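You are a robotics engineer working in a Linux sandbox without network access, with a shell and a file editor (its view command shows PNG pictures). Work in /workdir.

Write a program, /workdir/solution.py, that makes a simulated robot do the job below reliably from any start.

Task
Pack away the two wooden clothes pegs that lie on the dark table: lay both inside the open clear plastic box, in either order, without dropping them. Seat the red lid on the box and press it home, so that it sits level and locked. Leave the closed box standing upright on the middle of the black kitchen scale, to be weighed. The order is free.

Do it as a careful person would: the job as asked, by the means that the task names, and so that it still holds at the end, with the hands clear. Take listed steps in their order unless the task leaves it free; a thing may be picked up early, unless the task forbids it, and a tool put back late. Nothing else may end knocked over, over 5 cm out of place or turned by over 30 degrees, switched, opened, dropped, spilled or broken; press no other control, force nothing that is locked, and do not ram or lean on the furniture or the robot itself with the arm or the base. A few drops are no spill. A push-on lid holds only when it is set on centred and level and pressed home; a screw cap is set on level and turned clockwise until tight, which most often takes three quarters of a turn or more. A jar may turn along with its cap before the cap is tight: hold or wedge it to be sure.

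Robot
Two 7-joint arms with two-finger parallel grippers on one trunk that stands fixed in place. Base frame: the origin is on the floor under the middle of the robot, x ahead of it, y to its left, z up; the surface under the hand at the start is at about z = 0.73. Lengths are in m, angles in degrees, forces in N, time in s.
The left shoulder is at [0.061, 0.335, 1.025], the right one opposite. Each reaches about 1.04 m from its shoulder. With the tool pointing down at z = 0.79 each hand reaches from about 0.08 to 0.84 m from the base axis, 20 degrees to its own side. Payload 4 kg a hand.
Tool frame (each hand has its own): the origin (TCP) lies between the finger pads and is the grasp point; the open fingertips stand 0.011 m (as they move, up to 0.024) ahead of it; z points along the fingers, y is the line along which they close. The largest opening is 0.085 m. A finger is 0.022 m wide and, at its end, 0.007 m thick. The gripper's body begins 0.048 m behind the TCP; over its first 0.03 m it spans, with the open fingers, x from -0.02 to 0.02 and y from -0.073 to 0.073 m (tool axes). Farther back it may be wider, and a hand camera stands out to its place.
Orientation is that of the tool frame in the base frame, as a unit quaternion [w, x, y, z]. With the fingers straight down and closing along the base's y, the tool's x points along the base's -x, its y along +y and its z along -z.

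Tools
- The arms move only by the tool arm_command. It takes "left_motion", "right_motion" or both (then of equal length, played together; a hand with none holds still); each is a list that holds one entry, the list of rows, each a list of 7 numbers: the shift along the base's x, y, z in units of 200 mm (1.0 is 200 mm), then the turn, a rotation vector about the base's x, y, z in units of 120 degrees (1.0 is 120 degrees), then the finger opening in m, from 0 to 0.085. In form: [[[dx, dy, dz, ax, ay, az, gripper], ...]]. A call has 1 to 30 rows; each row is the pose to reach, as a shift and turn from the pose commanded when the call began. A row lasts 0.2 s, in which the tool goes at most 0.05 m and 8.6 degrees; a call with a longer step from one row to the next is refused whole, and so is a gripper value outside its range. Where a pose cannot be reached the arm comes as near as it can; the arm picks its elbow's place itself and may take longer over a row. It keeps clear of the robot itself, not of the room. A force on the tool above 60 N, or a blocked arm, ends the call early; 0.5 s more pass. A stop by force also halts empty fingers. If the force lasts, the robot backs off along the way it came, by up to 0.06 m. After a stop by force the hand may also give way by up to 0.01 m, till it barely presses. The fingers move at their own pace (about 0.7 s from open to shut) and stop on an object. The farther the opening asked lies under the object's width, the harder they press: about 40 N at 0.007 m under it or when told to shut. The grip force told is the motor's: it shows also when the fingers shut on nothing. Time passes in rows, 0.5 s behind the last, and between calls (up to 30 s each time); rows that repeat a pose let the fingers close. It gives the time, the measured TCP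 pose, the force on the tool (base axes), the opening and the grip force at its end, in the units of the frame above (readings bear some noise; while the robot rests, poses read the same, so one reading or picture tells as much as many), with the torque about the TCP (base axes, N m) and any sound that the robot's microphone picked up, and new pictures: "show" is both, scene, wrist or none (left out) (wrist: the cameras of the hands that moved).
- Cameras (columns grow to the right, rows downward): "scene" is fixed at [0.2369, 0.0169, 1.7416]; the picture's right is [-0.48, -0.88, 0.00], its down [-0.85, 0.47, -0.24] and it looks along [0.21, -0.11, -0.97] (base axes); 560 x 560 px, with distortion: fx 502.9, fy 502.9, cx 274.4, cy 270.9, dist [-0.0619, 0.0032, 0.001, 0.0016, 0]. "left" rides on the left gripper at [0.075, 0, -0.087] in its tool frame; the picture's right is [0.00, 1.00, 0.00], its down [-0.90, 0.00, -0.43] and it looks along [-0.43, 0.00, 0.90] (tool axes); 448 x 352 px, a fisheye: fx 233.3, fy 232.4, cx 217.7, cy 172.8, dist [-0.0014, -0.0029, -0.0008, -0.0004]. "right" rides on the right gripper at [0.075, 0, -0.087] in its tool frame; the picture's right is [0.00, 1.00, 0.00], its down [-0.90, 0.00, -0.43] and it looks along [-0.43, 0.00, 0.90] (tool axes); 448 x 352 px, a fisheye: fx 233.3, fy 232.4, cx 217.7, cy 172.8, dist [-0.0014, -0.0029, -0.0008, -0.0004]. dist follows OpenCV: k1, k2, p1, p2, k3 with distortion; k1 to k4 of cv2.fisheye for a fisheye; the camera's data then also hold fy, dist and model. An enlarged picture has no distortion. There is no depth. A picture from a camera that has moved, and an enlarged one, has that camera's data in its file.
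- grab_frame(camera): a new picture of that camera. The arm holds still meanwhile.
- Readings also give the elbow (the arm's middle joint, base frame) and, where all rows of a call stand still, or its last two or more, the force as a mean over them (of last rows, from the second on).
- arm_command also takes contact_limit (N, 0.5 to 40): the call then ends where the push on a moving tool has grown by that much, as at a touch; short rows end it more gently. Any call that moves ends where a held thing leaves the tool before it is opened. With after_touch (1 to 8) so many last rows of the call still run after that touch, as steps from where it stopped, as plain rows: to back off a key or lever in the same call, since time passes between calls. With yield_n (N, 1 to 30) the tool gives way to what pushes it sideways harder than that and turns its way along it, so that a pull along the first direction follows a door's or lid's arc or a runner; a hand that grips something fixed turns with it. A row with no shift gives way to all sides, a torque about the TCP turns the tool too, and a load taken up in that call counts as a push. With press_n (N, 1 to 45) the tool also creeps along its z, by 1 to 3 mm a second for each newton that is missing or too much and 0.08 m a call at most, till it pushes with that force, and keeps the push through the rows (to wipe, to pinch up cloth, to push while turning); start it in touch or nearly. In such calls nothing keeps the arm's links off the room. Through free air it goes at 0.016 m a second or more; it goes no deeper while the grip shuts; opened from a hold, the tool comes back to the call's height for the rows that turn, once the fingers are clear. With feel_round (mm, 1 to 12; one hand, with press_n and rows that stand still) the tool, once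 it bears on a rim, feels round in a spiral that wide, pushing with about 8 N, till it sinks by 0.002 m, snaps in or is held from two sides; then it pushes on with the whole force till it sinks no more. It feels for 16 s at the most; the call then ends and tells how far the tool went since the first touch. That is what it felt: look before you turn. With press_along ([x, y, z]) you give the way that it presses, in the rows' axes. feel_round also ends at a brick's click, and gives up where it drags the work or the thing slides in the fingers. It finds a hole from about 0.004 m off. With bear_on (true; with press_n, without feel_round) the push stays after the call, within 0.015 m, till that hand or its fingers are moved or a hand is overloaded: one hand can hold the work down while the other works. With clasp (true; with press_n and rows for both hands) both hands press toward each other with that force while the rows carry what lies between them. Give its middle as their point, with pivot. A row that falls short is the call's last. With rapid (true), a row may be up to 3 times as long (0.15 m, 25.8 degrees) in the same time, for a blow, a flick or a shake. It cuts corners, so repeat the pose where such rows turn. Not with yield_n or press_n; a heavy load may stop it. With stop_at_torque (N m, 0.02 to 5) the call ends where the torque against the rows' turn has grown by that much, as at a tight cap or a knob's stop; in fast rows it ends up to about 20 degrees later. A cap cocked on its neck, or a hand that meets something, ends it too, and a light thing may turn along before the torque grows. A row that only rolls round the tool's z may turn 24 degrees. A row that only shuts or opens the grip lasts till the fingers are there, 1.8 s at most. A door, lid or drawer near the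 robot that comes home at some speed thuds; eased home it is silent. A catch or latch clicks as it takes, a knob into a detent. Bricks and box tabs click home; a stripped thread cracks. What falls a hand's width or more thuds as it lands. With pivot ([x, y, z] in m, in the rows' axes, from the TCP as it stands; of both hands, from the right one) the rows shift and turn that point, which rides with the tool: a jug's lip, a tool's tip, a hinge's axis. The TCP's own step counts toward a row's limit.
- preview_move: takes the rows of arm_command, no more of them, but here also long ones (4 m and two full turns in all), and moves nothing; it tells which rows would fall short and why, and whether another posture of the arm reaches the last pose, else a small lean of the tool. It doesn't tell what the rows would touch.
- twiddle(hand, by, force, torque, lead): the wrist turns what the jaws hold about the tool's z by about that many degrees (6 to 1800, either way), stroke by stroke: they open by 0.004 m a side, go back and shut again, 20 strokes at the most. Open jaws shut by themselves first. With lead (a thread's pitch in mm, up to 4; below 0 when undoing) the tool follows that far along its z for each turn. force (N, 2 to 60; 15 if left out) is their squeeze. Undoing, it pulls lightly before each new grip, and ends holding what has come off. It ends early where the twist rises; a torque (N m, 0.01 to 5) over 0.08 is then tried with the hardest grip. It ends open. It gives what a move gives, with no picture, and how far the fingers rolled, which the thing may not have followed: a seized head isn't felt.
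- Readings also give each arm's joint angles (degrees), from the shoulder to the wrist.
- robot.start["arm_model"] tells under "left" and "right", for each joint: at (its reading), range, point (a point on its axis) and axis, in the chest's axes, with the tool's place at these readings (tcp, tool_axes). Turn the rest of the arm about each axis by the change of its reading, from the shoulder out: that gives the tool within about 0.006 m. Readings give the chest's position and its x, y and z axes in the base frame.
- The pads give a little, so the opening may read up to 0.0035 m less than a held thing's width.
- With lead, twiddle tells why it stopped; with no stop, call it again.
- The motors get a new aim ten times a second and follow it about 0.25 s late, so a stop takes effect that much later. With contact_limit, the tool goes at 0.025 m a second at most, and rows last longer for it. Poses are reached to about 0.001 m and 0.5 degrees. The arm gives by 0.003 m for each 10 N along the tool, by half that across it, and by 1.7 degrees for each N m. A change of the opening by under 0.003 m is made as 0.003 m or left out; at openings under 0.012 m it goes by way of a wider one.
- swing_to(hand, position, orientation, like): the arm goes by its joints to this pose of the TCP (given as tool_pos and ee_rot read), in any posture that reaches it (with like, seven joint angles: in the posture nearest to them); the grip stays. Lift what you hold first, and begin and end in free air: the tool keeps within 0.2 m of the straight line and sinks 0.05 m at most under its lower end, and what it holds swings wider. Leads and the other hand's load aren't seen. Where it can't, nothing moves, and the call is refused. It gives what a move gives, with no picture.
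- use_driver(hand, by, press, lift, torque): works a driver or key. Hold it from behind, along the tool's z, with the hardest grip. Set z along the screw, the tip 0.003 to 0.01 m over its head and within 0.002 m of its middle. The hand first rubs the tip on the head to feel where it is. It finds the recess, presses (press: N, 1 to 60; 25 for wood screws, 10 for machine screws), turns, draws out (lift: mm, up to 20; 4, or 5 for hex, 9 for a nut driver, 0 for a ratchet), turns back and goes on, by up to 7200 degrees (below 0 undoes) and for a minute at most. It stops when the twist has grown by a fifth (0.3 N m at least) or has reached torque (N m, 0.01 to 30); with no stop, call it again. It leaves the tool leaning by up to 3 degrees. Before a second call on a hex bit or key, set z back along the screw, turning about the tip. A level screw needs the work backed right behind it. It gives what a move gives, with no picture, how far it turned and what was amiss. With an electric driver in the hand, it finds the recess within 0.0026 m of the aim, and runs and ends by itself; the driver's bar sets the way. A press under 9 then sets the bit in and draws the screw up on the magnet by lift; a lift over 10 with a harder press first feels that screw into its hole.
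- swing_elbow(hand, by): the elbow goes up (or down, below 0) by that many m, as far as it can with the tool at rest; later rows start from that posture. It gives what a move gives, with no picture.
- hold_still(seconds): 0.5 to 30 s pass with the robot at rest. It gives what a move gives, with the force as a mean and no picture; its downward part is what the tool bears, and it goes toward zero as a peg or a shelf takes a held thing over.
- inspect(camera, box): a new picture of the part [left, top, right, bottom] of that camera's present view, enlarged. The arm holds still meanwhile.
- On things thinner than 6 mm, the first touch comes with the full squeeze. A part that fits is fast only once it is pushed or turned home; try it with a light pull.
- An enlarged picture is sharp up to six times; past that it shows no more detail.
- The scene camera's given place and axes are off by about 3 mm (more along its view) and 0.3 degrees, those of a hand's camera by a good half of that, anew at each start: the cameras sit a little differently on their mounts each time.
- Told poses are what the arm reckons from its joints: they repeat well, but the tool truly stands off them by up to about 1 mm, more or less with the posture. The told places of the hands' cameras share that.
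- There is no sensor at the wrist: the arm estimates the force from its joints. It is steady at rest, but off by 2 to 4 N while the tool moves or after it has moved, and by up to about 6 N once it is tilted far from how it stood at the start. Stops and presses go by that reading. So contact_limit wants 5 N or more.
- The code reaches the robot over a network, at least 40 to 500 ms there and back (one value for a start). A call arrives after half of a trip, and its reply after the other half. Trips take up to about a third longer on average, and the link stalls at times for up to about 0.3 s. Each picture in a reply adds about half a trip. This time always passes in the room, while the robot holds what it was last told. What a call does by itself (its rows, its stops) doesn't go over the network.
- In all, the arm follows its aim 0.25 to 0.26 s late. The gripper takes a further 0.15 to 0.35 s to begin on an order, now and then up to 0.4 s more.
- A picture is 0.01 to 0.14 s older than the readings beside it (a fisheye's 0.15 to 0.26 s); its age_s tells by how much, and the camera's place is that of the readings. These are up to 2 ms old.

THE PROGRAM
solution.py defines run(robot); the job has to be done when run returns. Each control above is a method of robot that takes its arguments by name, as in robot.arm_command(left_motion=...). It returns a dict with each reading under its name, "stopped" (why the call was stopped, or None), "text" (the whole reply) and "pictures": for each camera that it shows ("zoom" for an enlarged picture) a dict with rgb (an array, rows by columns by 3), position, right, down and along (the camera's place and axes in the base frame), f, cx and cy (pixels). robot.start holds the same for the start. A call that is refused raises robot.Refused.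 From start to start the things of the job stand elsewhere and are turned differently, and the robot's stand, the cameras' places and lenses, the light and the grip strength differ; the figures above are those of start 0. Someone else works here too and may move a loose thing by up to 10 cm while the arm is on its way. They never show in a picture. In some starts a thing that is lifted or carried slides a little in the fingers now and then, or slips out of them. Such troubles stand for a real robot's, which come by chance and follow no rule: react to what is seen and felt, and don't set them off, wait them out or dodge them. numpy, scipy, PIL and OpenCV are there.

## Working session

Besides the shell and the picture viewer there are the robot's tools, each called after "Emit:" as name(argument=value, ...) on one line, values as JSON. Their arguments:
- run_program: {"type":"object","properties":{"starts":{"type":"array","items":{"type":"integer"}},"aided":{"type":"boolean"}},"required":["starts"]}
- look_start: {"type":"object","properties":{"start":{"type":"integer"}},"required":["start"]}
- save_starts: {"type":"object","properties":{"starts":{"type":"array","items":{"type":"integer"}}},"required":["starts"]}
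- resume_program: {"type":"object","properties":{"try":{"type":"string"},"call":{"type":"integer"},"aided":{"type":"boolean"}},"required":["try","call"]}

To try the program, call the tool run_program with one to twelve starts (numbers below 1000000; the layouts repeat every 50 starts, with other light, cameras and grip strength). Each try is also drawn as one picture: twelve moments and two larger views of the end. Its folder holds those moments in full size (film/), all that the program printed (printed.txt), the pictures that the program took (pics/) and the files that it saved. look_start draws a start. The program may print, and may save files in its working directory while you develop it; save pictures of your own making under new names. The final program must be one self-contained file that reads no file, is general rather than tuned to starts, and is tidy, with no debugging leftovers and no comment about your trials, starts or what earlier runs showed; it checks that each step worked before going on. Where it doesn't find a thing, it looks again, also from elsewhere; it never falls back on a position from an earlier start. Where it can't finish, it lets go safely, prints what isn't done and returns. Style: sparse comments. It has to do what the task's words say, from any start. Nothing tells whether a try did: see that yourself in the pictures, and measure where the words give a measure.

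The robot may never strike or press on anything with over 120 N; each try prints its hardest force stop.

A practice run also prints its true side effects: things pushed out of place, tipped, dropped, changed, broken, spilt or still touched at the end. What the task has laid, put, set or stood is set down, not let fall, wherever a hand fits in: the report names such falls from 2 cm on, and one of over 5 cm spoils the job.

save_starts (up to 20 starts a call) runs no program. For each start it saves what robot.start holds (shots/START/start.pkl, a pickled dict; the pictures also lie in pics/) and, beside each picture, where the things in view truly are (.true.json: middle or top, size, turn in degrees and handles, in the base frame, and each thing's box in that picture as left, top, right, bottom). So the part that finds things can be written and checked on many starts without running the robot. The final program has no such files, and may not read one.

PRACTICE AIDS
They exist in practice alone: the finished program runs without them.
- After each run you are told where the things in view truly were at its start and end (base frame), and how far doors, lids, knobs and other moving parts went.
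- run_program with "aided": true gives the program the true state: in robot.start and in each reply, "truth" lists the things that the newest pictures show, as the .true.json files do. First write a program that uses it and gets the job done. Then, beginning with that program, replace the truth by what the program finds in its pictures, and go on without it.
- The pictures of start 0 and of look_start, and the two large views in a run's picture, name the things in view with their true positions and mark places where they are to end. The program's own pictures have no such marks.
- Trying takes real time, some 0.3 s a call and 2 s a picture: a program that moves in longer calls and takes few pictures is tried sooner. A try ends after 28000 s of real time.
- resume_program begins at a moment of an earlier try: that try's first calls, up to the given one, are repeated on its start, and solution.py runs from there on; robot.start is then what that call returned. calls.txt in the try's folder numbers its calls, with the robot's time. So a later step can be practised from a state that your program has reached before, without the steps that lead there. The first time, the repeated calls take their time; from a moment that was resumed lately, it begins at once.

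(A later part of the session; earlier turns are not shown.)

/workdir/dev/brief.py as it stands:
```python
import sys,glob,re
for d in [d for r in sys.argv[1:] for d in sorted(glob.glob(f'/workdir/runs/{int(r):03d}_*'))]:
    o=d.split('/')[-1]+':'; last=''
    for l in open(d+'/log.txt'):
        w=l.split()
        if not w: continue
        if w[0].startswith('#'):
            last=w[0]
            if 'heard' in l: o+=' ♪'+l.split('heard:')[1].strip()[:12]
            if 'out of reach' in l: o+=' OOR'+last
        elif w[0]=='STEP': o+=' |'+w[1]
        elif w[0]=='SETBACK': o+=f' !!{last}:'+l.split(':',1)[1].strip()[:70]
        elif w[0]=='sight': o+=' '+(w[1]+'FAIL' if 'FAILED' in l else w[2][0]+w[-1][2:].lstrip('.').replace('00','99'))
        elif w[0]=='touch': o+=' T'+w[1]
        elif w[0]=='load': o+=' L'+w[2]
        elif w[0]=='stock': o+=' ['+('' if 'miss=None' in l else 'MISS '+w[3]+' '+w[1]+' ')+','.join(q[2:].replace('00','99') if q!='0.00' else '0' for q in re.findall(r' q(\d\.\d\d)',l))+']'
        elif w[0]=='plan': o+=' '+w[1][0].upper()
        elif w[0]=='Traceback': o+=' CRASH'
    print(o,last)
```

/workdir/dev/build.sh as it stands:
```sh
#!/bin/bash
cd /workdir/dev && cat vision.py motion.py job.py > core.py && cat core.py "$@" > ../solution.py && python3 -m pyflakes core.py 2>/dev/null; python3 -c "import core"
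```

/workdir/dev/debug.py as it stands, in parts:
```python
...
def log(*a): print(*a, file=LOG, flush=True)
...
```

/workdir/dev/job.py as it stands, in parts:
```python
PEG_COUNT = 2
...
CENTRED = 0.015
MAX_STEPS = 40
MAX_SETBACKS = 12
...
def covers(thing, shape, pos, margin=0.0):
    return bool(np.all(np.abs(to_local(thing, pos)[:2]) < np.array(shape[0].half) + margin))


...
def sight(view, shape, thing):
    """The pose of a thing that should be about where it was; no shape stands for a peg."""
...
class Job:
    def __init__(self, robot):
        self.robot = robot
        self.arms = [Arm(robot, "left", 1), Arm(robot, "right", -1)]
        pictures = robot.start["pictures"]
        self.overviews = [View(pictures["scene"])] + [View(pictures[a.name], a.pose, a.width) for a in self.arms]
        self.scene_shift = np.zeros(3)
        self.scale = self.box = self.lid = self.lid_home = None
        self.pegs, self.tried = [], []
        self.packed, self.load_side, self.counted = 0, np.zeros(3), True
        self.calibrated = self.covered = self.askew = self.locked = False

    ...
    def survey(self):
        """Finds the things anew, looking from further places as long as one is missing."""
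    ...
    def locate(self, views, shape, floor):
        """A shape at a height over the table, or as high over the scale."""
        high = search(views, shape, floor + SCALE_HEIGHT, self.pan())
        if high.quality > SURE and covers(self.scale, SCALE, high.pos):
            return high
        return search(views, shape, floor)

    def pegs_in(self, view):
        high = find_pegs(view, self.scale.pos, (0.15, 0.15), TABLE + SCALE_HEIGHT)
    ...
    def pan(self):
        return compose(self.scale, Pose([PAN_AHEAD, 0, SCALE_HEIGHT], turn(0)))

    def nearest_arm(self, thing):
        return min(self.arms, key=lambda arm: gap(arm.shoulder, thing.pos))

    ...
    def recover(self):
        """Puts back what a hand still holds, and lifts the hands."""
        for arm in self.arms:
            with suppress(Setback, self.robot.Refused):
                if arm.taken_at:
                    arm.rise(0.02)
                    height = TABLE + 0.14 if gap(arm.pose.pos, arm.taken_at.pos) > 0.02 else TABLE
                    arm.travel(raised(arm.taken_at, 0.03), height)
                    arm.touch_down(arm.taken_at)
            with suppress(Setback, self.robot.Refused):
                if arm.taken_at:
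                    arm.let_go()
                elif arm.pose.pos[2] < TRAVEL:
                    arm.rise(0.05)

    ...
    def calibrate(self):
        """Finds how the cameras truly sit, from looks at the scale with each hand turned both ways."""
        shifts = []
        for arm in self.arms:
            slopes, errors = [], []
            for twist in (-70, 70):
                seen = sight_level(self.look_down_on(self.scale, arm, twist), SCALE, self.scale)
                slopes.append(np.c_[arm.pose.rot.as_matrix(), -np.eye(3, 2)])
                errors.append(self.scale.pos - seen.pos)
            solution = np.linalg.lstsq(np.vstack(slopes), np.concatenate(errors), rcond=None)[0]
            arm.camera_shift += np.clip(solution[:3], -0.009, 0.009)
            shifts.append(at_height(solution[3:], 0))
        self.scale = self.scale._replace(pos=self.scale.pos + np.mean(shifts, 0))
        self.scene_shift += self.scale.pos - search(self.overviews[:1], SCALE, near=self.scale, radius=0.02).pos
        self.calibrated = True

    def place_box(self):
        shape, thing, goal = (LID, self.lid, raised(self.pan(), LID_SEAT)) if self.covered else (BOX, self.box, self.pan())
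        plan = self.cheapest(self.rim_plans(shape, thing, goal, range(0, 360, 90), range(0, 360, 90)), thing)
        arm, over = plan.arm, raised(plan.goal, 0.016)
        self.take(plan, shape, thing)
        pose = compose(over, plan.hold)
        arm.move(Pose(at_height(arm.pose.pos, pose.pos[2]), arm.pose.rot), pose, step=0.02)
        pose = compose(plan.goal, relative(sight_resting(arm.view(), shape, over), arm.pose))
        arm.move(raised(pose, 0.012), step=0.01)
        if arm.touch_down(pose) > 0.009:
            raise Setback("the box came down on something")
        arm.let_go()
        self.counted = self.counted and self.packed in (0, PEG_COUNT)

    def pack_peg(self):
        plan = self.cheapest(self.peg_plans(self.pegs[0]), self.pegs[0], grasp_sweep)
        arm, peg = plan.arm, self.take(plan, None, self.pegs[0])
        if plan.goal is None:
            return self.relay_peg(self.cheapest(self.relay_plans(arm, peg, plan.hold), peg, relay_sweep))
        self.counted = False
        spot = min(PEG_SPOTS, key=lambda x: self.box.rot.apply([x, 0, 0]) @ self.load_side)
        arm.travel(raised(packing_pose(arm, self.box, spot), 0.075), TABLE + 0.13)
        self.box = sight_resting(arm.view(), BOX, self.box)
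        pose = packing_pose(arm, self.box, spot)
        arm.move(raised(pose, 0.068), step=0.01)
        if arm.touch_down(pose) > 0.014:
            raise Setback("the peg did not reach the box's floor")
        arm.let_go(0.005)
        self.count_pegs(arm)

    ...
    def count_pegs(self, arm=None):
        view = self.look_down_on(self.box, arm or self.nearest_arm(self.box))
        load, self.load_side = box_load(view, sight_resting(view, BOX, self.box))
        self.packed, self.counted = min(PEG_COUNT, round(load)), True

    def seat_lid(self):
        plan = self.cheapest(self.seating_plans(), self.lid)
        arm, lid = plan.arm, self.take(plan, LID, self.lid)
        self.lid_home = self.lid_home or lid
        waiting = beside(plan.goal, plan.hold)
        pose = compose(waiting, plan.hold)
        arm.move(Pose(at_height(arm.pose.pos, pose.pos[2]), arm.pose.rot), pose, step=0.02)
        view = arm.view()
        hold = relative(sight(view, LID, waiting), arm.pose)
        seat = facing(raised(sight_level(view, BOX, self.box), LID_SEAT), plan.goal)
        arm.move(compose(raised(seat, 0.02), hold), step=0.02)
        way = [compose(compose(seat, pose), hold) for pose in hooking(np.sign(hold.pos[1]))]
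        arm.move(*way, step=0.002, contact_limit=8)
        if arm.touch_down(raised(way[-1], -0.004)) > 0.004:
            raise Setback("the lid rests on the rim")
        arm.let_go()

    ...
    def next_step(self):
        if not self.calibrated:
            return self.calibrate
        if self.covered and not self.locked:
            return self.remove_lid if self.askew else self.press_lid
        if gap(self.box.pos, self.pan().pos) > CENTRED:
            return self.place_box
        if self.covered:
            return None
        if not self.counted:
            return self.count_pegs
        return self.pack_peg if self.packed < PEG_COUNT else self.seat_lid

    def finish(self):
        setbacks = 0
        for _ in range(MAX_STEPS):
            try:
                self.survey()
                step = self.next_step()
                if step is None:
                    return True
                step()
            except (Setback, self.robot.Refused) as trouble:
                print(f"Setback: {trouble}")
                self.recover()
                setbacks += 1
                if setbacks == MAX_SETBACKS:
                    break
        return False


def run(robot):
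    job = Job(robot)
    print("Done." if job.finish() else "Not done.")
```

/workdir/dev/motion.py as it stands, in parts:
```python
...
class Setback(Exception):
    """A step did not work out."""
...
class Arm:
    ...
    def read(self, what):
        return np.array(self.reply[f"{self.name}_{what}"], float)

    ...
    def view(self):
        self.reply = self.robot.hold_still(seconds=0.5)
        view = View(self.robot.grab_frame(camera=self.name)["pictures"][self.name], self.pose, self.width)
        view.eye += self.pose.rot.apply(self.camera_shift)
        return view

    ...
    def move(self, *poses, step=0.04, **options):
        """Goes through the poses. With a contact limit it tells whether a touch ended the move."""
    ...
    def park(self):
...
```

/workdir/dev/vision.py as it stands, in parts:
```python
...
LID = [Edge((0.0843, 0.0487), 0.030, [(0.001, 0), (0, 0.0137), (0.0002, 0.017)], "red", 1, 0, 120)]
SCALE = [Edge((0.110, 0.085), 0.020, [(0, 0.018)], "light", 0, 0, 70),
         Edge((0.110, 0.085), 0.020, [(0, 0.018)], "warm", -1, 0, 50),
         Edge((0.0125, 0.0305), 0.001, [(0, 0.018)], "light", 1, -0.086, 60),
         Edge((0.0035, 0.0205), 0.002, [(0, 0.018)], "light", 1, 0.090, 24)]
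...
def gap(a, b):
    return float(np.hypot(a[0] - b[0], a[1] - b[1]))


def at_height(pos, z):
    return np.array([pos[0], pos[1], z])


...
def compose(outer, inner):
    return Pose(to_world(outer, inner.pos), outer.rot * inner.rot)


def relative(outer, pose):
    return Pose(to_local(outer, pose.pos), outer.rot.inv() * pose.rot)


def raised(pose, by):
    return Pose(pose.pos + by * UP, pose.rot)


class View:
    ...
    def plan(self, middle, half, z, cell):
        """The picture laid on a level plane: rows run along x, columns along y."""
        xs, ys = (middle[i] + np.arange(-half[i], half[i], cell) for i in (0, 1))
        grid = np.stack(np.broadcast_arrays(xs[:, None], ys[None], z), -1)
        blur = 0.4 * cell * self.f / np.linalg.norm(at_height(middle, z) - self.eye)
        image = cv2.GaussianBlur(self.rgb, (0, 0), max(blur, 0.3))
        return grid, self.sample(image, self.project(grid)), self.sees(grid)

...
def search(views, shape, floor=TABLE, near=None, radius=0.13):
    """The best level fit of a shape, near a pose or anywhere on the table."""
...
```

Emit:
run_program(starts=[3,4,5,6,17,18,28,37], aided=true)

```text
start 3: the program ran to its end; ended at 254 s after 122 calls; force stops 0; side effects: none; picture: runs/016_start3/film.png
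truly, at the start (base frame, m): clothes peg middle [0.607, 0.023, 0.735], turned 175.0 degrees; kit box middle [0.444, -0.227, 0.76], turned 151.0 degrees; clothes peg middle [0.612, -0.283, 0.735], turned -159.0 degrees; kitchen scale pan top [0.464, 0.03, 0.748], turned -90.0 degrees; kitchen scale middle [0.446, 0.03, 0.739], turned -90.0 degrees; kitchen scale tare button middle [0.36, -0.025, 0.749], slid to -0.0 (shut 0.0, open 0.002); lid middle [0.41, 0.23, 0.738], turned 180.0 degrees; blue spray button middle [0.566, 0.35, 0.837], slid to -0.0 (shut 0.0, open 0.005); white spray button middle [0.662, -0.455, 0.839], slid to -0.0 (shut 0.0, open 0.005); blue spray head middle [0.566, 0.35, 0.805], turned 0.0 degrees; white spray head middle [0.662, -0.455, 0.807], turned 70.0 degrees; blue-topped spray bottle middle [0.566, 0.35, 0.776], turned 0.0 degrees; white-topped spray bottle middle [0.662, -0.455, 0.777], turned 70.0 degrees; green spray button middle [0.676, 0.37, 0.839], slid to -0.0 (shut 0.0, open 0.005); dip tube of the white head middle [0.662, -0.451, 0.756], turned to -0.1 degrees (shut -32.0, open 32.0); pink spray button middle [0.732, -0.482, 0.837], slid to -0.0 (shut 0.0, open 0.005)
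truly, at the end (base frame, m): clothes peg middle [0.486, 0.031, 0.757], turned -134.0 degrees; kit box middle [0.465, 0.03, 0.778], turned 178.0 degrees; clothes peg middle [0.448, 0.033, 0.757], turned -133.0 degrees; kitchen scale pan top [0.464, 0.03, 0.748], turned -90.0 degrees; blue spray button middle [0.566, 0.35, 0.837], slid to -0.0 (shut 0.0, open 0.005); blue spray head middle [0.566, 0.35, 0.805], turned 0.0 degrees; white spray button middle [0.662, -0.455, 0.839], slid to -0.0 (shut 0.0, open 0.005); white spray head middle [0.662, -0.455, 0.807], turned 70.0 degrees; blue-topped spray bottle middle [0.566, 0.35, 0.776], turned 0.0 degrees; green spray button middle [0.676, 0.37, 0.839], slid to -0.0 (shut 0.0, open 0.005); green spray head middle [0.676, 0.37, 0.807], turned -120.0 degrees; white-topped spray bottle middle [0.662, -0.455, 0.777], turned 70.0 degrees; dip tube of the white head middle [0.662, -0.451, 0.756], turned to -0.1 degrees (shut -32.0, open 32.0); pink spray button middle [0.732, -0.482, 0.837], slid to -0.0 (shut 0.0, open 0.005); pink spray head middle [0.732, -0.482, 0.805], turned -140.0 degrees
truly, parts that move: kitchen scale tare button slides from 0 (shut) to 2 (open) mm: -0 at the start, -0 to -0 on the way, -0 at the end; blue spray button slides from 0 (shut) to 5 (open) mm: -0 at the start, -0 to -0 on the way, -0 at the end; white spray button slides from 0 (shut) to 5 (open) mm: -0 at the start, -0 to -0 on the way, -0 at the end; green spray button slides from 0 (shut) to 5 (open) mm: -0 at the start, -0 to -0 on the way, -0 at the end; dip tube of the white head turns from -32 (shut) to 32 (open) degrees: -0.1 at the start, -0.1 to -0.1 on the way, -0.1 at the end; pink spray button slides from 0 (shut) to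 5 (open) mm: -0 at the start, -0 to -0 on the way, -0 at the end; dip tube of the green head turns from -32 (shut) to 32 (open) degrees: -0.1 at the start, -0.1 to -0.1 on the way, -0.1 at the end; dip tube of the pink head turns from -32 (shut) to 32 (open) degrees: -0.1 at the start, -0.1 to -0.1 on the way, -0.1 at the end
Done.

start 4: the program ran to its end; ended at 329 s after 137 calls; force stops 0; side effects: none; picture: runs/016_start4/film.png
truly, at the start (base frame, m): clothes peg middle [0.831, 0.044, 0.735], turned 64.0 degrees; kit box middle [0.36, -0.274, 0.76], turned -86.0 degrees; clothes peg middle [0.585, -0.244, 0.735], turned 63.0 degrees; kitchen scale pan top [0.467, 0.03, 0.748], turned -90.0 degrees; white spray button middle [0.612, -0.455, 0.839], slid to -0.0 (shut 0.0, open 0.005); white spray head middle [0.612, -0.455, 0.807], turned 70.0 degrees; pink spray button middle [0.682, -0.482, 0.837], slid to -0.0 (shut 0.0, open 0.005); white-topped spray bottle middle [0.612, -0.455, 0.777], turned 70.0 degrees; pink spray head middle [0.682, -0.482, 0.805], turned -140.0 degrees; purple spray button middle [0.739, -0.473, 0.837], slid to -0.0 (shut 0.0, open 0.005); pink-topped spray bottle middle [0.682, -0.482, 0.776], turned -140.0 degrees; purple spray head middle [0.739, -0.473, 0.805], turned -30.0 degrees; kitchen scale middle [0.449, 0.03, 0.739], turned -90.0 degrees; purple-topped spray bottle middle [0.739, -0.473, 0.776], turned -30.0 degrees; kitchen scale tare button middle [0.363, -0.025, 0.749], slid to -0.0 (shut 0.0, open 0.002); flip lid of the solution bottle middle [0.844, -0.489, 0.893], turned to -0.0 degrees (shut 0.0, open 150.0)
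truly, at the end (base frame, m): clothes peg middle [0.489, 0.03, 0.757], turned 43.0 degrees; kit box middle [0.469, 0.031, 0.778], turned 175.0 degrees; clothes peg middle [0.451, 0.035, 0.757], turned 45.0 degrees; kitchen scale pan top [0.467, 0.03, 0.748], turned -90.0 degrees; white spray button middle [0.612, -0.455, 0.839], slid to -0.0 (shut 0.0, open 0.005); blue spray button middle [0.569, 0.35, 0.837], slid to -0.0 (shut 0.0, open 0.005); white spray head middle [0.612, -0.455, 0.807], turned 70.0 degrees; blue spray head middle [0.569, 0.35, 0.805], turned 0.0 degrees; white-topped spray bottle middle [0.612, -0.455, 0.777], turned 70.0 degrees; blue-topped spray bottle middle [0.569, 0.35, 0.776], turned 0.0 degrees; dip tube of the white head middle [0.612, -0.451, 0.756], turned to -0.1 degrees (shut -32.0, open 32.0); pink spray button middle [0.682, -0.482, 0.837], slid to -0.0 (shut 0.0, open 0.005); pink spray head middle [0.682, -0.482, 0.805], turned -140.0 degrees; green spray button middle [0.679, 0.37, 0.839], slid to -0.0 (shut 0.0, open 0.005); sponge middle [0.64, 0.52, 0.746]; green spray head middle [0.679, 0.37, 0.807], turned -120.0 degrees
truly, parts that move: white spray button slides from 0 (shut) to 5 (open) mm: -0 at the start, -0 to -0 on the way, -0 at the end; pink spray button slides from 0 (shut) to 5 (open) mm: -0 at the start, -0 to -0 on the way, -0 at the end; purple spray button slides from 0 (shut) to 5 (open) mm: -0 at the start, -0 to -0 on the way, -0 at the end; kitchen scale tare button slides from 0 (shut) to 2 (open) mm: -0 at the start, -0 to -0 on the way, -0 at the end; flip lid of the solution bottle turns from 0 (shut) to 150 (open) degrees: -0 at the start, -0 to -0 on the way, -0 at the end; blue spray button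 slides from 0 (shut) to 5 (open) mm: -0 at the start, -0 to -0 on the way, -0 at the end; green spray button slides from 0 (shut) to 5 (open) mm: -0 at the start, -0 to -0 on the way, -0 at the end; dip tube of the white head turns from -32 (shut) to 32 (open) degrees: -0.1 at the start, -0.1 to -0.1 on the way, -0.1 at the end
Done.

start 5: the program ran to its end; ended at 401 s after 156 calls; force stops 0; side effects: none; picture: runs/016_start5/film.png
truly, at the start (base frame, m): clothes peg middle [0.768, 0.018, 0.735], turned 166.0 degrees; kit box middle [0.561, -0.257, 0.76], turned -84.0 degrees; clothes peg middle [0.82, -0.215, 0.735], turned -91.0 degrees; kitchen scale pan top [0.424, 0.08, 0.748], turned -90.0 degrees; white spray button middle [0.562, -0.405, 0.839], slid to -0.0 (shut 0.0, open 0.005); white spray head middle [0.562, -0.405, 0.807], turned 70.0 degrees; kitchen scale middle [0.406, 0.08, 0.739], turned -90.0 degrees; pink spray button middle [0.632, -0.432, 0.837], slid to -0.0 (shut 0.0, open 0.005); pink spray head middle [0.632, -0.432, 0.805], turned -140.0 degrees; kitchen scale tare button middle [0.32, 0.025, 0.749], slid to -0.0 (shut 0.0, open 0.002); white-topped spray bottle middle [0.562, -0.405, 0.777], turned 70.0 degrees; purple spray button middle [0.689, -0.423, 0.837], slid to -0.0 (shut 0.0, open 0.005); purple spray head middle [0.689, -0.423, 0.805], turned -30.0 degrees; blue spray button middle [0.526, 0.4, 0.837], slid to -0.0 (shut 0.0, open 0.005); lid middle [0.31, 0.28, 0.738], turned 180.0 degrees; blue spray head middle [0.526, 0.4, 0.805], turned 0.0 degrees
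truly, at the end (base frame, m): clothes peg middle [0.406, 0.087, 0.757], turned -136.0 degrees; kit box middle [0.425, 0.083, 0.778], turned -4.0 degrees; clothes peg middle [0.445, 0.083, 0.757], turned -136.0 degrees; kitchen scale pan top [0.424, 0.08, 0.748], turned -90.0 degrees; blue spray button middle [0.526, 0.4, 0.837], slid to -0.0 (shut 0.0, open 0.005); white spray button middle [0.562, -0.405, 0.839], slid to -0.0 (shut 0.0, open 0.005); blue spray head middle [0.526, 0.4, 0.805], turned 0.0 degrees; white spray head middle [0.562, -0.405, 0.807], turned 70.0 degrees; blue-topped spray bottle middle [0.526, 0.4, 0.776], turned 0.0 degrees; pink spray button middle [0.632, -0.432, 0.837], slid to -0.0 (shut 0.0, open 0.005); white-topped spray bottle middle [0.562, -0.405, 0.777], turned 70.0 degrees; pink spray head middle [0.632, -0.432, 0.805], turned -140.0 degrees; green spray button middle [0.636, 0.42, 0.839], slid to -0.0 (shut 0.0, open 0.005); green spray head middle [0.636, 0.42, 0.807], turned -120.0 degrees; pink-topped spray bottle middle [0.632, -0.432, 0.776], turned -140.0 degrees; purple spray button middle [0.689, -0.423, 0.837], slid to -0.0 (shut 0.0, open 0.005)
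truly, parts that move: white spray button slides from 0 (shut) to 5 (open) mm: -0 at the start, -0 to -0 on the way, -0 at the end; pink spray button slides from 0 (shut) to 5 (open) mm: -0 at the start, -0 to -0 on the way, -0 at the end; kitchen scale tare button slides from 0 (shut) to 2 (open) mm: -0 at the start, -0 to -0 on the way, -0 at the end; purple spray button slides from 0 (shut) to 5 (open) mm: -0 at the start, -0 to -0 on the way, -0 at the end; blue spray button slides from 0 (shut) to 5 (open) mm: -0 at the start, -0 to -0 on the way, -0 at the end; green spray button slides from 0 (shut) to 5 (open) mm: -0 at the start, -0 to -0 on the way, -0 at the end; dip tube of the white head turns from -32 (shut) to 32 (open) degrees: -0.1 at the start, -0.1 to -0.1 on the way, -0.1 at the end; dip tube of the green head turns from -32 (shut) to 32 (open) degrees: -0.1 at the start, -0.1 to -0.1 on the way, -0.1 at the end
Done.

start 6: the program ran to its end; ended at 266 s after 130 calls; force stops 0; side effects: none; picture: runs/016_start6/film.png
truly, at the start (base frame, m): clothes peg middle [0.506, -0.044, 0.735], turned 176.0 degrees; kit box middle [0.646, -0.085, 0.76], turned -2.0 degrees; clothes peg middle [0.696, 0.007, 0.735], turned -149.0 degrees; kitchen scale pan top [0.428, 0.08, 0.748], turned -90.0 degrees; kitchen scale middle [0.41, 0.08, 0.739], turned -90.0 degrees; kitchen scale tare button middle [0.324, 0.025, 0.749], slid to -0.0 (shut 0.0, open 0.002); blue spray button middle [0.53, 0.4, 0.837], slid to -0.0 (shut 0.0, open 0.005); lid middle [0.36, 0.28, 0.738], turned 180.0 degrees; blue spray head middle [0.53, 0.4, 0.805], turned 0.0 degrees; blue-topped spray bottle middle [0.53, 0.4, 0.776], turned 0.0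 degrees; white spray button middle [0.612, -0.405, 0.839], slid to -0.0 (shut 0.0, open 0.005); green spray button middle [0.64, 0.42, 0.839], slid to -0.0 (shut 0.0, open 0.005); white spray head middle [0.612, -0.405, 0.807], turned 70.0 degrees; green spray head middle [0.64, 0.42, 0.807], turned -120.0 degrees
truly, at the end (base frame, m): clothes peg middle [0.414, 0.082, 0.757], turned -133.0 degrees; kit box middle [0.43, 0.081, 0.778], turned -1.0 degrees; clothes peg middle [0.449, 0.08, 0.757], turned -133.0 degrees; kitchen scale pan top [0.428, 0.08, 0.748], turned -90.0 degrees; blue spray button middle [0.53, 0.4, 0.837], slid to -0.0 (shut 0.0, open 0.005); blue spray head middle [0.53, 0.4, 0.805], turned 0.0 degrees; white spray button middle [0.612, -0.405, 0.839], slid to -0.0 (shut 0.0, open 0.005); white spray head middle [0.612, -0.405, 0.807], turned 70.0 degrees; blue-topped spray bottle middle [0.53, 0.4, 0.776], turned 0.0 degrees; green spray button middle [0.64, 0.42, 0.839], slid to -0.0 (shut 0.0, open 0.005); green spray head middle [0.64, 0.42, 0.807], turned -120.0 degrees; white-topped spray bottle middle [0.612, -0.405, 0.777], turned 70.0 degrees; dip tube of the white head middle [0.612, -0.401, 0.756], turned to -0.1 degrees (shut -32.0, open 32.0); pink spray head middle [0.682, -0.432, 0.805], turned -140.0 degrees; green-topped spray bottle middle [0.64, 0.42, 0.777], turned -120.0 degrees; dip tube of the green head middle [0.639, 0.416, 0.756], turned to -0.1 degrees (shut -32.0, open 32.0)
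truly, parts that move: kitchen scale tare button slides from 0 (shut) to 2 (open) mm: -0 at the start, -0 to -0 on the way, -0 at the end; blue spray button slides from 0 (shut) to 5 (open) mm: -0 at the start, -0 to -0 on the way, -0 at the end; white spray button slides from 0 (shut) to 5 (open) mm: -0 at the start, -0 to -0 on the way, -0 at the end; green spray button slides from 0 (shut) to 5 (open) mm: -0 at the start, -0 to -0 on the way, -0 at the end; pink spray button slides from 0 (shut) to 5 (open) mm: -0 at the start, -0 to -0 on the way, -0 at the end; dip tube of the white head turns from -32 (shut) to 32 (open) degrees: -0.1 at the start, -0.1 to -0.1 on the way, -0.1 at the end; dip tube of the green head turns from -32 (shut) to 32 (open) degrees: -0.1 at the start, -0.1 to -0.1 on the way, -0.1 at the end; dip tube of the blue head turns from -32 (shut) to 32 (open) degrees: -0.1 at the start, -0.1 to -0.1 on the way, -0.1 at the end
Setback: a thing is not where it was
Done.

start 17: the program ran to its end; ended at 423 s after 163 calls; force stops 0; side effects: none; picture: runs/016_start17/film.png
truly, at the start (base frame, m): clothes peg middle [0.969, 0.105, 0.735], turned 39.0 degrees; kit box middle [0.477, -0.311, 0.76], turned 83.0 degrees; clothes peg middle [0.992, -0.239, 0.735], turned -19.0 degrees; kitchen scale pan top [0.595, 0.08, 0.748], turned -90.0 degrees; white spray button middle [0.613, -0.405, 0.839], slid to -0.0 (shut 0.0, open 0.005); white spray head middle [0.613, -0.405, 0.807], turned 70.0 degrees; pink spray button middle [0.682, -0.431, 0.837], slid to -0.0 (shut 0.0, open 0.005); pink spray head middle [0.682, -0.431, 0.805], turned -140.0 degrees; white-topped spray bottle middle [0.613, -0.405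, 0.777], turned 70.0 degrees; purple spray button middle [0.739, -0.423, 0.837], slid to -0.0 (shut 0.0, open 0.005); purple spray head middle [0.739, -0.423, 0.805], turned -30.0 degrees; pink-topped spray bottle middle [0.682, -0.431, 0.776], turned -140.0 degrees; purple-topped spray bottle middle [0.739, -0.423, 0.776], turned -30.0 degrees; dip tube of the purple head middle [0.736, -0.424, 0.756], turned to -0.1 degrees (shut -32.0, open 32.0); sponge middle [0.64, 0.57, 0.746]; blue spray button middle [0.697, 0.4, 0.837], slid to -0.0 (shut 0.0, open 0.005)
truly, at the end (base frame, m): clothes peg middle [0.577, 0.084, 0.757], turned 50.0 degrees; kit box middle [0.595, 0.082, 0.778], turned -1.0 degrees; clothes peg middle [0.614, 0.083, 0.757], turned 47.0 degrees; kitchen scale pan top [0.595, 0.08, 0.748], turned -90.0 degrees; white spray button middle [0.613, -0.405, 0.839], slid to -0.0 (shut 0.0, open 0.005); white spray head middle [0.613, -0.405, 0.807], turned 70.0 degrees; white-topped spray bottle middle [0.613, -0.405, 0.777], turned 70.0 degrees; dip tube of the white head middle [0.612, -0.401, 0.756], turned to -0.1 degrees (shut -32.0, open 32.0); pink spray head middle [0.682, -0.431, 0.805], turned -140.0 degrees; sponge middle [0.64, 0.57, 0.746]; blue spray head middle [0.697, 0.4, 0.805], turned 0.0 degrees; pink-topped spray bottle middle [0.682, -0.431, 0.776], turned -140.0 degrees; dip tube of the pink head middle [0.685, -0.43, 0.756], turned to -0.1 degrees (shut -32.0, open 32.0)
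truly, parts that move: white spray button slides from 0 (shut) to 5 (open) mm: -0 at the start, -0 to -0 on the way, -0 at the end; pink spray button slides from 0 (shut) to 5 (open) mm: -0 at the start, -0 to -0 on the way, -0 at the end; purple spray button slides from 0 (shut) to 5 (open) mm: -0 at the start, -0 to -0 on the way, -0 at the end; dip tube of the purple head turns from -32 (shut) to 32 (open) degrees: -0.1 at the start, -0.1 to -0.1 on the way, -0.1 at the end; blue spray button slides from 0 (shut) to 5 (open) mm: -0 at the start, -0 to -0 on the way, -0 at the end; flip lid of the solution bottle turns from 0 (shut) to 150 (open) degrees: -0 at the start, -0 to -0 on the way, -0 at the end; kitchen scale tare button slides from 0 (shut) to 2 (open) mm: -0 at the start, -0 to -0 on the way, -0 at the end; green spray button slides from 0 (shut) to 5 (open) mm: -0 at the start, -0 to -0 on the way, -0 at the end
Setback: a thing is not where it was
Done.

start 18: the program ran to its end; ended at 328 s after 157 calls; force stops 0; side effects: none; picture: runs/016_start18/film.png
truly, at the start (base frame, m): clothes peg middle [0.932, -0.075, 0.735], turned 139.0 degrees; kit box middle [0.406, -0.302, 0.76], turned 123.0 degrees; clothes peg middle [0.836, -0.251, 0.735], turned 32.0 degrees; kitchen scale pan top [0.602, 0.03, 0.748], turned -90.0 degrees; white spray button middle [0.612, -0.455, 0.839], slid to -0.0 (shut 0.0, open 0.005); white spray head middle [0.612, -0.455, 0.807], turned 70.0 degrees; pink spray button middle [0.682, -0.482, 0.837], slid to -0.0 (shut 0.0, open 0.005); white-topped spray bottle middle [0.612, -0.455, 0.777], turned 70.0 degrees; pink spray head middle [0.682, -0.482, 0.805], turned -140.0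 degrees; purple spray button middle [0.739, -0.473, 0.837], slid to -0.0 (shut 0.0, open 0.005); pink-topped spray bottle middle [0.682, -0.482, 0.776], turned -140.0 degrees; purple spray head middle [0.739, -0.473, 0.805], turned -30.0 degrees; kitchen scale tare button middle [0.498, -0.025, 0.749], slid to -0.0 (shut 0.0, open 0.002); purple-topped spray bottle middle [0.739, -0.473, 0.776], turned -30.0 degrees; kitchen scale middle [0.584, 0.03, 0.739], turned -90.0 degrees; flip lid of the solution bottle middle [0.844, -0.489, 0.893], turned to -0.0 degrees (shut 0.0, open 150.0)
truly, at the end (base frame, m): clothes peg middle [0.623, 0.036, 0.757], turned -132.0 degrees; kit box middle [0.603, 0.033, 0.778], turned -180.0 degrees; clothes peg middle [0.585, 0.034, 0.757], turned 48.0 degrees; kitchen scale pan top [0.602, 0.03, 0.748], turned -90.0 degrees; white spray button middle [0.612, -0.455, 0.839], slid to -0.0 (shut 0.0, open 0.005); white spray head middle [0.612, -0.455, 0.807], turned 70.0 degrees; white-topped spray bottle middle [0.612, -0.455, 0.777], turned 70.0 degrees; dip tube of the white head middle [0.612, -0.451, 0.756], turned to -0.1 degrees (shut -32.0, open 32.0); pink spray button middle [0.682, -0.482, 0.837], slid to -0.0 (shut 0.0, open 0.005); pink spray head middle [0.682, -0.482, 0.805], turned -140.0 degrees; sponge middle [0.64, 0.52, 0.746]; pink-topped spray bottle middle [0.682, -0.482, 0.776], turned -140.0 degrees; blue spray button middle [0.704, 0.35, 0.837], slid to -0.0 (shut 0.0, open 0.005); purple spray button middle [0.739, -0.473, 0.837], slid to -0.0 (shut 0.0, open 0.005); dip tube of the pink head middle [0.685, -0.48, 0.756], turned to -0.1 degrees (shut -32.0, open 32.0)
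truly, parts that move: white spray button slides from 0 (shut) to 5 (open) mm: -0 at the start, -0 to -0 on the way, -0 at the end; pink spray button slides from 0 (shut) to 5 (open) mm: -0 at the start, -0 to -0 on the way, -0 at the end; purple spray button slides from 0 (shut) to 5 (open) mm: -0 at the start, -0 to -0 on the way, -0 at the end; kitchen scale tare button slides from 0 (shut) to 2 (open) mm: -0 at the start, -0 to -0 on the way, -0 at the end; flip lid of the solution bottle turns from 0 (shut) to 150 (open) degrees: -0 at the start, -0 to -0 on the way, -0 at the end; blue spray button slides from 0 (shut) to 5 (open) mm: -0 at the start, -0 to -0 on the way, -0 at the end; green spray button slides from 0 (shut) to 5 (open) mm: -0 at the start, -0 to -0 on the way, -0 at the end; dip tube of the white head turns from -32 (shut) to 32 (open) degrees: -0.1 at the start, -0.1 to -0.1 on the way, -0.1 at the end
Done.

start 28: the program ran to its end; ended at 299 s after 144 calls; force stops 0; side effects: none; picture: runs/016_start28/film.png
truly, at the start (base frame, m): clothes peg middle [0.526, -0.065, 0.735], turned -113.0 degrees; kit box middle [0.331, -0.205, 0.76], turned 59.0 degrees; clothes peg middle [0.831, -0.158, 0.735], turned 44.0 degrees; kitchen scale pan top [0.468, 0.071, 0.748], turned -90.0 degrees; white spray button middle [0.562, -0.455, 0.839], slid to -0.0 (shut 0.0, open 0.005); kitchen scale middle [0.45, 0.071, 0.739], turned -90.0 degrees; white spray head middle [0.562, -0.455, 0.807], turned 70.0 degrees; kitchen scale tare button middle [0.364, 0.016, 0.749], slid to -0.0 (shut 0.0, open 0.002); pink spray button middle [0.632, -0.482, 0.837], slid to -0.0 (shut 0.0, open 0.005); pink spray head middle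 [0.632, -0.482, 0.805], turned -140.0 degrees; white-topped spray bottle middle [0.562, -0.455, 0.777], turned 70.0 degrees; lid middle [0.31, 0.23, 0.738], turned 180.0 degrees; purple spray button middle [0.689, -0.473, 0.837], slid to -0.0 (shut 0.0, open 0.005); purple spray head middle [0.689, -0.473, 0.805], turned -30.0 degrees; blue spray button middle [0.57, 0.391, 0.837], slid to -0.0 (shut 0.0, open 0.005); pink-topped spray bottle middle [0.632, -0.482, 0.776], turned -140.0 degrees
truly, at the end (base frame, m): clothes peg middle [0.454, 0.075, 0.757], turned -133.0 degrees; kit box middle [0.47, 0.072, 0.778], turned -2.0 degrees; clothes peg middle [0.489, 0.071, 0.757], turned 46.0 degrees; kitchen scale pan top [0.468, 0.071, 0.748], turned -90.0 degrees; lid middle [0.47, 0.072, 0.807], turned 178.0 degrees; kitchen scale tare button middle [0.364, 0.016, 0.749], slid to -0.0 (shut 0.0, open 0.002); kitchen scale middle [0.45, 0.071, 0.739], turned -90.0 degrees; white spray button middle [0.562, -0.455, 0.839], slid to -0.0 (shut 0.0, open 0.005); white spray head middle [0.562, -0.455, 0.807], turned 70.0 degrees; white-topped spray bottle middle [0.562, -0.455, 0.777], turned 70.0 degrees; pink spray button middle [0.632, -0.482, 0.837], slid to -0.0 (shut 0.0, open 0.005); pink spray head middle [0.632, -0.482, 0.805], turned -140.0 degrees; blue spray button middle [0.57, 0.391, 0.837], slid to -0.0 (shut 0.0, open 0.005); blue spray head middle [0.57, 0.391, 0.805], turned 0.0 degrees; pink-topped spray bottle middle [0.632, -0.482, 0.776], turned -140.0 degrees; purple spray button middle [0.689, -0.473, 0.837], slid to -0.0 (shut 0.0, open 0.005)
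truly, parts that move: white spray button slides from 0 (shut) to 5 (open) mm: -0 at the start, -0 to -0 on the way, -0 at the end; kitchen scale tare button slides from 0 (shut) to 2 (open) mm: -0 at the start, -0 to -0 on the way, -0 at the end; pink spray button slides from 0 (shut) to 5 (open) mm: -0 at the start, -0 to -0 on the way, -0 at the end; purple spray button slides from 0 (shut) to 5 (open) mm: -0 at the start, -0 to -0 on the way, -0 at the end; blue spray button slides from 0 (shut) to 5 (open) mm: -0 at the start, -0 to -0 on the way, -0 at the end; green spray button slides from 0 (shut) to 5 (open) mm: -0 at the start, -0 to -0 on the way, -0 at the end; dip tube of the white head turns from -32 (shut) to 32 (open) degrees: -0.1 at the start, -0.1 to -0.1 on the way, -0.1 at the end; dip tube of the green head turns from -32 (shut) to 32 (open) degrees: -0.1 at the start, -0.1 to -0.1 on the way, -0.1 at the end
Done.

start 37: the program ran to its end; ended at 334 s after 145 calls; force stops 0; side effects: none; picture: runs/016_start37/film.png
truly, at the start (base frame, m): clothes peg middle [0.942, 0.017, 0.735], turned -179.0 degrees; kit box middle [0.501, -0.187, 0.76], turned -72.0 degrees; clothes peg middle [0.683, -0.387, 0.735], turned 113.0 degrees; kitchen scale pan top [0.594, 0.03, 0.748], turned -90.0 degrees; white spray button middle [0.613, -0.455, 0.839], slid to -0.0 (shut 0.0, open 0.005); white spray head middle [0.613, -0.455, 0.807], turned 70.0 degrees; pink spray button middle [0.682, -0.481, 0.837], slid to -0.0 (shut 0.0, open 0.005); white-topped spray bottle middle [0.613, -0.455, 0.777], turned 70.0 degrees; pink spray head middle [0.682, -0.481, 0.805], turned -140.0 degrees; dip tube of the white head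 middle [0.612, -0.451, 0.756], turned to -0.1 degrees (shut -32.0, open 32.0); kitchen scale middle [0.576, 0.03, 0.739], turned -90.0 degrees; kitchen scale tare button middle [0.49, -0.025, 0.749], slid to -0.0 (shut 0.0, open 0.002); purple spray button middle [0.739, -0.473, 0.837], slid to -0.0 (shut 0.0, open 0.005); pink-topped spray bottle middle [0.682, -0.481, 0.776], turned -140.0 degrees; purple spray head middle [0.739, -0.473, 0.805], turned -30.0 degrees; dip tube of the pink head middle [0.685, -0.48, 0.756], turned to -0.1 degrees (shut -32.0, open 32.0)
truly, at the end (base frame, m): clothes peg middle [0.576, 0.036, 0.757], turned -137.0 degrees; kit box middle [0.596, 0.032, 0.778], turned 0.0 degrees; clothes peg middle [0.613, 0.032, 0.757], turned 47.0 degrees; kitchen scale pan top [0.594, 0.03, 0.748], turned -90.0 degrees; white spray button middle [0.613, -0.455, 0.839], slid to -0.0 (shut 0.0, open 0.005); white spray head middle [0.613, -0.455, 0.807], turned 70.0 degrees; white-topped spray bottle middle [0.613, -0.455, 0.777], turned 70.0 degrees; dip tube of the white head middle [0.612, -0.451, 0.756], turned to -0.1 degrees (shut -32.0, open 32.0); pink spray button middle [0.682, -0.481, 0.837], slid to -0.0 (shut 0.0, open 0.005); pink spray head middle [0.682, -0.481, 0.805], turned -140.0 degrees; sponge middle [0.64, 0.52, 0.746]; blue spray button middle [0.696, 0.35, 0.837], slid to -0.0 (shut 0.0, open 0.005); pink-topped spray bottle middle [0.682, -0.481, 0.776], turned -140.0 degrees; blue spray head middle [0.696, 0.35, 0.805], turned 0.0 degrees; purple spray button middle [0.739, -0.473, 0.837], slid to -0.0 (shut 0.0, open 0.005); dip tube of the pink head middle [0.685, -0.48, 0.756], turned to -0.1 degrees (shut -32.0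, open 32.0)
truly, parts that move: white spray button slides from 0 (shut) to 5 (open) mm: -0 at the start, -0 to -0 on the way, -0 at the end; pink spray button slides from 0 (shut) to 5 (open) mm: -0 at the start, -0 to -0 on the way, -0 at the end; dip tube of the white head turns from -32 (shut) to 32 (open) degrees: -0.1 at the start, -0.1 to -0.1 on the way, -0.1 at the end; kitchen scale tare button slides from 0 (shut) to 2 (open) mm: -0 at the start, -0 to -0 on the way, -0 at the end; purple spray button slides from 0 (shut) to 5 (open) mm: -0 at the start, -0 to -0 on the way, -0 at the end; dip tube of the pink head turns from -32 (shut) to 32 (open) degrees: -0.1 at the start, -0.1 to -0.1 on the way, -0.1 at the end; flip lid of the solution bottle turns from 0 (shut) to 150 (open) degrees: -0 at the start, -0 to -0 on the way, -0 at the end; blue spray button slides from 0 (shut) to 5 (open) mm: -0 at the start, -0 to -0 on the way, -0 at the end
Setback: a thing is not where it was
Done.
```

```bash
cd /workdir; cat >> dev/brief.py <<'E'
    tr=[l for l in open(d+'/log.txt') if 'TRUE' in l]
    if tr: print('   END',*re.findall(r'lid\[[^]]*\] \S+ \S+',tr[-1]))
E
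python3 dev/brief.py 16; for s in 6 17 37; do grep -B7 "SETBACK" runs/016_start$s/log.txt | cut -c1-160 | grep -E "TRUE|FAIL"; done
```

```text
016_start17: [89,92,99,82,76] |calibrate s88 s83 s90 s86 [88,91,99,85,77] |place_box R b99 b98 b99 b69 T-1.2 [81,83,99,84,76] |pack_peg L p98 p95 p94 L T1.3 [82,84,99,78,72] |pack_peg R p99 p97 p84 R T0.4 [82,84,99,74,73] |pack_peg R p96 p95 p91 b99 T-0.8 b92 L1.03 [82,83,99,69] |pack_peg R p93 v29FAIL !!#100:a thing is not where it was [81,83,99,75] |pack_peg R p96 p96 p91 b90 T-0.9 b95 L1.97 [83,83,99] |seat_lid L l99 l99 T0.3 l99 l85 b90 T0.4 [60,99] |press_lid l99 l99 T0.3 ♪snap [60,99] |None #162
   END
016_start18: [88,99,99,89,87] |calibrate s88 s85 s86 s84 [89,99,99,89,87] |place_box R b99 b97 b88 b72 T-1.1 [80,93,95,89,87] |pack_peg L p97 p94 p94 L T0.5 [81,94,99,86,79] |pack_peg R p95 p94 p93 R T-0.5 [81,94,99,91,81] |pack_peg R p97 p92 p90 b99 T-1.4 b90 L0.95 [82,95,99,82] |pack_peg L p99 p95 p92 b90 T-1.4 b99 L1.82 [83,97,99] |seat_lid L l99 l99 T-0.4 l99 l82 b90 T-0.1 [65,98] |press_lid l99 l99 T-0.8 ♪snap [69,99] |None #156
   END
016_start28: [MISS scale v3 ] [82,99,99,87,75] |calibrate s89 s84 s81 s85 [51,99,99,81,75] |place_box R b97 b94 b86 b74 T0.6 [47,63,99,81,75] |pack_peg R p92 p95 p89 b99 T-0.8 b93 L1.14 [46,63,99,74] |pack_peg R p95 p96 p94 R T-0.8 [45,63,99,77] |pack_peg R p96 p95 p92 b94 T-1.6 b92 L2.07 [46,64,99] |seat_lid L l99 l99 T0.2 l99 l82 b93 T-0.4 [44,99] |press_lid l99 l97 T-0.0 ♪snap [MISS scale v38 44,99] [87,99] |None #142
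   END lid[0.47, 0.072, 0.807] y178.0 t0
016_start3: [60,99,99,85,85] |calibrate s87 s79 s73 s77 [52,99,99,85,82] |place_box R b89 b96 b99 b74 T0.3 [53,70,99,87,86] |pack_peg R p96 p96 p93 b94 T-1.5 b92 L1.12 [53,69,99,87] |pack_peg L p95 p95 p92 b93 T-1.2 b98 L1.87 [55,71,99] |seat_lid L l99 l99 T-0.0 l99 l82 b90 T0.0 [49,99] |press_lid l99 l96 T-0.0 ♪snap [49,99] |None #121
   END
016_start37: [83,99,97,89,81] |calibrate s90 s86 s84 s83 [83,99,97,83,82] |place_box R b99 b98 b99 b68 T-0.4 [81,95,95,89,81] |pack_peg R p99 p94 p95 R T-0.1 [81,94,96,89,80] |pack_peg R p99 v19FAIL !!#60:a thing is not where it was [79,96,94,88,83] |pack_peg R p99 p94 p90 b98 T-1.9 b95 L1.06 [82,93,97,80] |pack_peg R p95 p95 p91 b92 T-1.4 b96 L1.95 [84,94,97] |seat_lid L l99 l99 T0.0 l99 l82 b93 T0.5 [63,99] |press_lid l99 l99 T-0.2 ♪snap [65,99] |None #144
   END
016_start4: [70,99,99,84,80] |calibrate s88 s82 s72 s76 [66,99,99,82,82] |place_box R b99 b92 b83 b71 T-0.5 [67,77,99,82,80] |pack_peg R p97 p96 p94 b99 T-1.7 b93 L1.06 [69,74,99,82] |pack_peg R p98 p95 p97 R T0.5 [71,72,99,84] |pack_peg R p97 p95 p89 b92 T-1.3 b93 L2.10 [71,73,99] |seat_lid L l99 l99 T0.3 l99 l85 b90 T-0.4 [68,99] |press_lid l99 l97 T0.2 ♪snap [68,99] |None #136
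   END
016_start5: [86,99,98,94,90] |calibrate s86 s84 s85 s83 [87,99,99,94,91] |place_box R b98 b99 b99 b75 T-0.8 [87,89,97,96,95] |pack_peg L p95 p96 p94 L T-0.1 [89,87,99,93,92] |pack_peg R p95 p89 p85 b99 T-0.8 b93 L1.05 [85,88,99,86] |pack_peg R p92 p92 p87 R T-0.5 [89,89,99,94] |pack_peg R p93 p93 p82 b92 T-1.0 b93 L1.98 [86,88,99] |seat_lid L l99 l99 T0.1 l99 l85 b92 T0.3 [67,99] |press_lid l99 l99 T0.2 ♪snap [73,99] |None #155
   END
016_start6: [70,99,99,90,87] |calibrate s84 s81 s75 s79 [68,99,99,88,88] |place_box R b89 v10FAIL !!#24:a thing is not where it was [67,99,99,89,86] |place_box R b93 b97 b97 b76 T-0.4 [71,70,99,89,87] |pack_peg L p93 p92 p91 b99 T-1.5 b97 L1.08 [68,70,99,86] |pack_peg R p94 p85 p75 b92 T2.3 b93 L2.17 [69,69,99] |seat_lid L l99 l99 T0.3 l99 l83 b90 T0.7 [69,96] |press_lid l99 l96 T0.4 ♪snap [67,99] |None #129
   END
     TRUE peg[0.506, -0.044, 0.735] y176.0 t0 box[0.646, -0.085, 0.76] y-2.0 t0 peg[0.696, 0.007, 0.735] y-149.0 t0
     TRUE peg[0.506, -0.044, 0.735] y176.0 t0 box[0.577, -0.151, 0.76] y-1.0 t0 peg[0.696, 0.007, 0.735] y-149.0 t0
   sight v10 box FAILED from [ 0.6459 -0.0858  0.73  ] y177.6 t0.0 q0.89
     TRUE peg[0.578, 0.081, 0.757] y48.0 t0 box[0.595, 0.08, 0.778] y-1.0 t0 peg[0.718, -0.28, 0.735] y-5.0 t0
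     TRUE peg[0.578, 0.081, 0.757] y48.0 t0 box[0.595, 0.08, 0.778] y-1.0 t0 peg[0.677, -0.336, 0.735] y1.0 t0
   sight v29 peg FAILED from [ 0.7175 -0.2794  0.73  ] y-4.9 t0.0 q0.93
     TRUE peg[0.683, -0.201, 0.735] y-174.0 t0 box[0.595, 0.03, 0.778] y1.0 t0 peg[0.683, -0.387, 0.735] y113.0 t0
     TRUE peg[0.611, -0.171, 0.735] y-178.0 t0 box[0.595, 0.03, 0.778] y1.0 t0 peg[0.683, -0.387, 0.735] y113.0 t0
   sight v19 peg FAILED from [ 0.6812 -0.2005  0.73  ] y6.1 t0.0 q0.99
```

```bash
cd /workdir/dev; cat > ed.py <<'E'
def sub(f,a,b):
    s=open(f).read(); assert s.count(a)==1,(f,a,s.count(a)); open(f,'w').write(s.replace(a,b))
E
python3 - <<'E'
from ed import sub
s=open('motion.py').read().rstrip('\n')+'\n'; open('motion.py','w').write(s)
sub('job.py',"""        return search(views, shape, floor)

    def pegs_in""","""        low = search(views, shape, floor)
        return high if covers(self.scale, SCALE, low.pos) else low

    def pegs_in""")
sub('job.py',"""        self.packed, self.load_side, self.counted = 0, np.zeros(3), True
""","""        self.brought = self.packed = 0
        self.load_side, self.counted = np.zeros(3), True
""")
sub('job.py',"""        self.counted = False
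        spot =""","""        self.brought += 1
        spot =""")
sub('job.py',"min(PEG_COUNT, round(load)), True","min(PEG_COUNT, self.brought, int(load + 0.65)), True")
sub('job.py',"""        self.counted = self.counted and self.packed in (0, PEG_COUNT)
""","""        self.counted = not self.brought
""")
sub('job.py','''        """Puts back what a hand still holds, and lifts the hands."""
''','''        """Puts back what a hand still holds, and lifts the hands."""
        self.counted = not self.brought
''')
sub('job.py',"""        shifts = []
        for arm in self.arms:
            slopes""","""        solutions = []
        for arm in self.arms:
            slopes""")
sub('job.py',"""            solution = np.linalg.lstsq(np.vstack(slopes), np.concatenate(errors), rcond=None)[0]
            arm.camera_shift += np.clip(solution[:3], -0.009, 0.009)
            shifts.append(at_height(solution[3:], 0))
        self.scale = self.scale._replace(pos=self.scale.pos + np.mean(shifts, 0))
""","""            solutions.append(np.linalg.lstsq(np.vstack(slopes), np.concatenate(errors), rcond=None)[0])
        camera_shifts, scale_shifts = np.hsplit(np.array(solutions), [3])
        if gap(*scale_shifts) > 0.005:
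            raise Setback("the hands see the scale in different places")
        for arm, shift in zip(self.arms, camera_shifts):
            arm.camera_shift += np.clip(shift, -0.009, 0.009)
        self.scale = self.scale._replace(pos=self.scale.pos + at_height(scale_shifts.mean(0), 0))
""")
sub('job.py',"raised(plan.goal, 0.016)","raised(plan.goal, 0.02)")
sub('job.py',"""        self.lid_home = self.lid_home or lid
""","""        self.lid_home = self.lid_home or lid
        for hand in self.arms:
            hand.heard_snap = False
""")
sub('job.py',"""        arm.move(compose(raised(seat, 0.02), hold), step=0.02)
""","""        over = raised(seat, 0.022)
        arm.move(compose(over, hold), step=0.02)
        slid = relative(sight(arm.view(), LID, over), arm.pose)
        if np.linalg.norm(slid.pos - hold.pos) > 0.002 or (slid.rot * hold.rot.inv()).magnitude() > 0.03:
            hold = slid
""")
sub('job.py',"""    def finish(self):
        setbacks = 0
        for _ in range(MAX_STEPS):
            try:
                self.survey()
                step = self.next_step()
                if step is None:
                    return True
                step()
            except (Setback, self.robot.Refused) as trouble:
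                print(f"Setback: {trouble}")
                self.recover()
                setbacks += 1
                if setbacks == MAX_SETBACKS:
                    break
        return False


def run(robot):
    job = Job(robot)
    print("Done." if job.finish() else "Not done.")""","""    def finish(self):
        setbacks = 0
        for _ in range(MAX_STEPS):
            try:
                self.survey()
                step = self.next_step()
                if step is None:
                    return True
                step()
            except (Setback, self.robot.Refused) as trouble:
                print(f"Setback: {trouble}")
                self.recover()
                setbacks += 1
                if setbacks == MAX_SETBACKS:
                    break
        for arm in self.arms:
            with suppress(Setback, self.robot.Refused):
                arm.park()
        return False

    def left_to_do(self):
        parts = {f"packing {PEG_COUNT - self.packed} of the pegs": self.packed == PEG_COUNT,
                 "locking the lid": self.locked,
                 "standing the box on the middle of the scale": self.box is not None and self.centred()}
        return ", ".join(part for part, done in parts.items() if not done) or "the final check"


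def run(robot):
    job = Job(robot)
    print("Done." if job.finish() else f"Not done: {job.left_to_do()}.")""")
sub('job.py',"""        if gap(self.box.pos, self.pan().pos) > CENTRED:
""","""        if not self.centred():
""")
sub('job.py',"""    def nearest_arm(""","""    def centred(self):
        return gap(self.box.pos, self.pan().pos) < CENTRED

    def nearest_arm(""")
E
./build.sh debug.py; cat errs.py
```

```text
import sys,glob,re,numpy as np
for d in [d for r in sys.argv[1:] for d in sorted(glob.glob(f'/workdir/runs/{int(r):03d}_*'))]:
    o=d.split('/')[-1]+':'; T=[]; L=open(d+'/log.txt').read().split('\n'); h=''
    for i,l in enumerate(L):
        if l.startswith('  #'): h=l.split()[2]
        if 'TRUE' in l: T=[(n,np.array(eval(c)),float(y),int(t)) for n,c,y,t in re.findall(r'(\w+)(\[.*?\]) y(\S+) t(\d+)',l)]
        m=re.match(r'\s+sight (v\d+) (box|lid) ',l)
        if m and 'FAILED' not in l:
            if '=>' in L[i+1]: l=L[i+1]
            p=np.array(re.search(r'\[(.*?)\]',l)[1].split(),float); y=float(re.search(r' y(\S+)',l)[1])
            for n,c,ty,tt in T:
                if n==m[2]: o+=f" {h}{n[0]}({','.join('%.0f'%e for e in (p-c+[0,0,0.0303 if n=='box' else 0.0083])*1e3)}|{(y-ty+90)%180-90:.0f}{'t%d'%tt if tt else ''})"
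    print(o)
```

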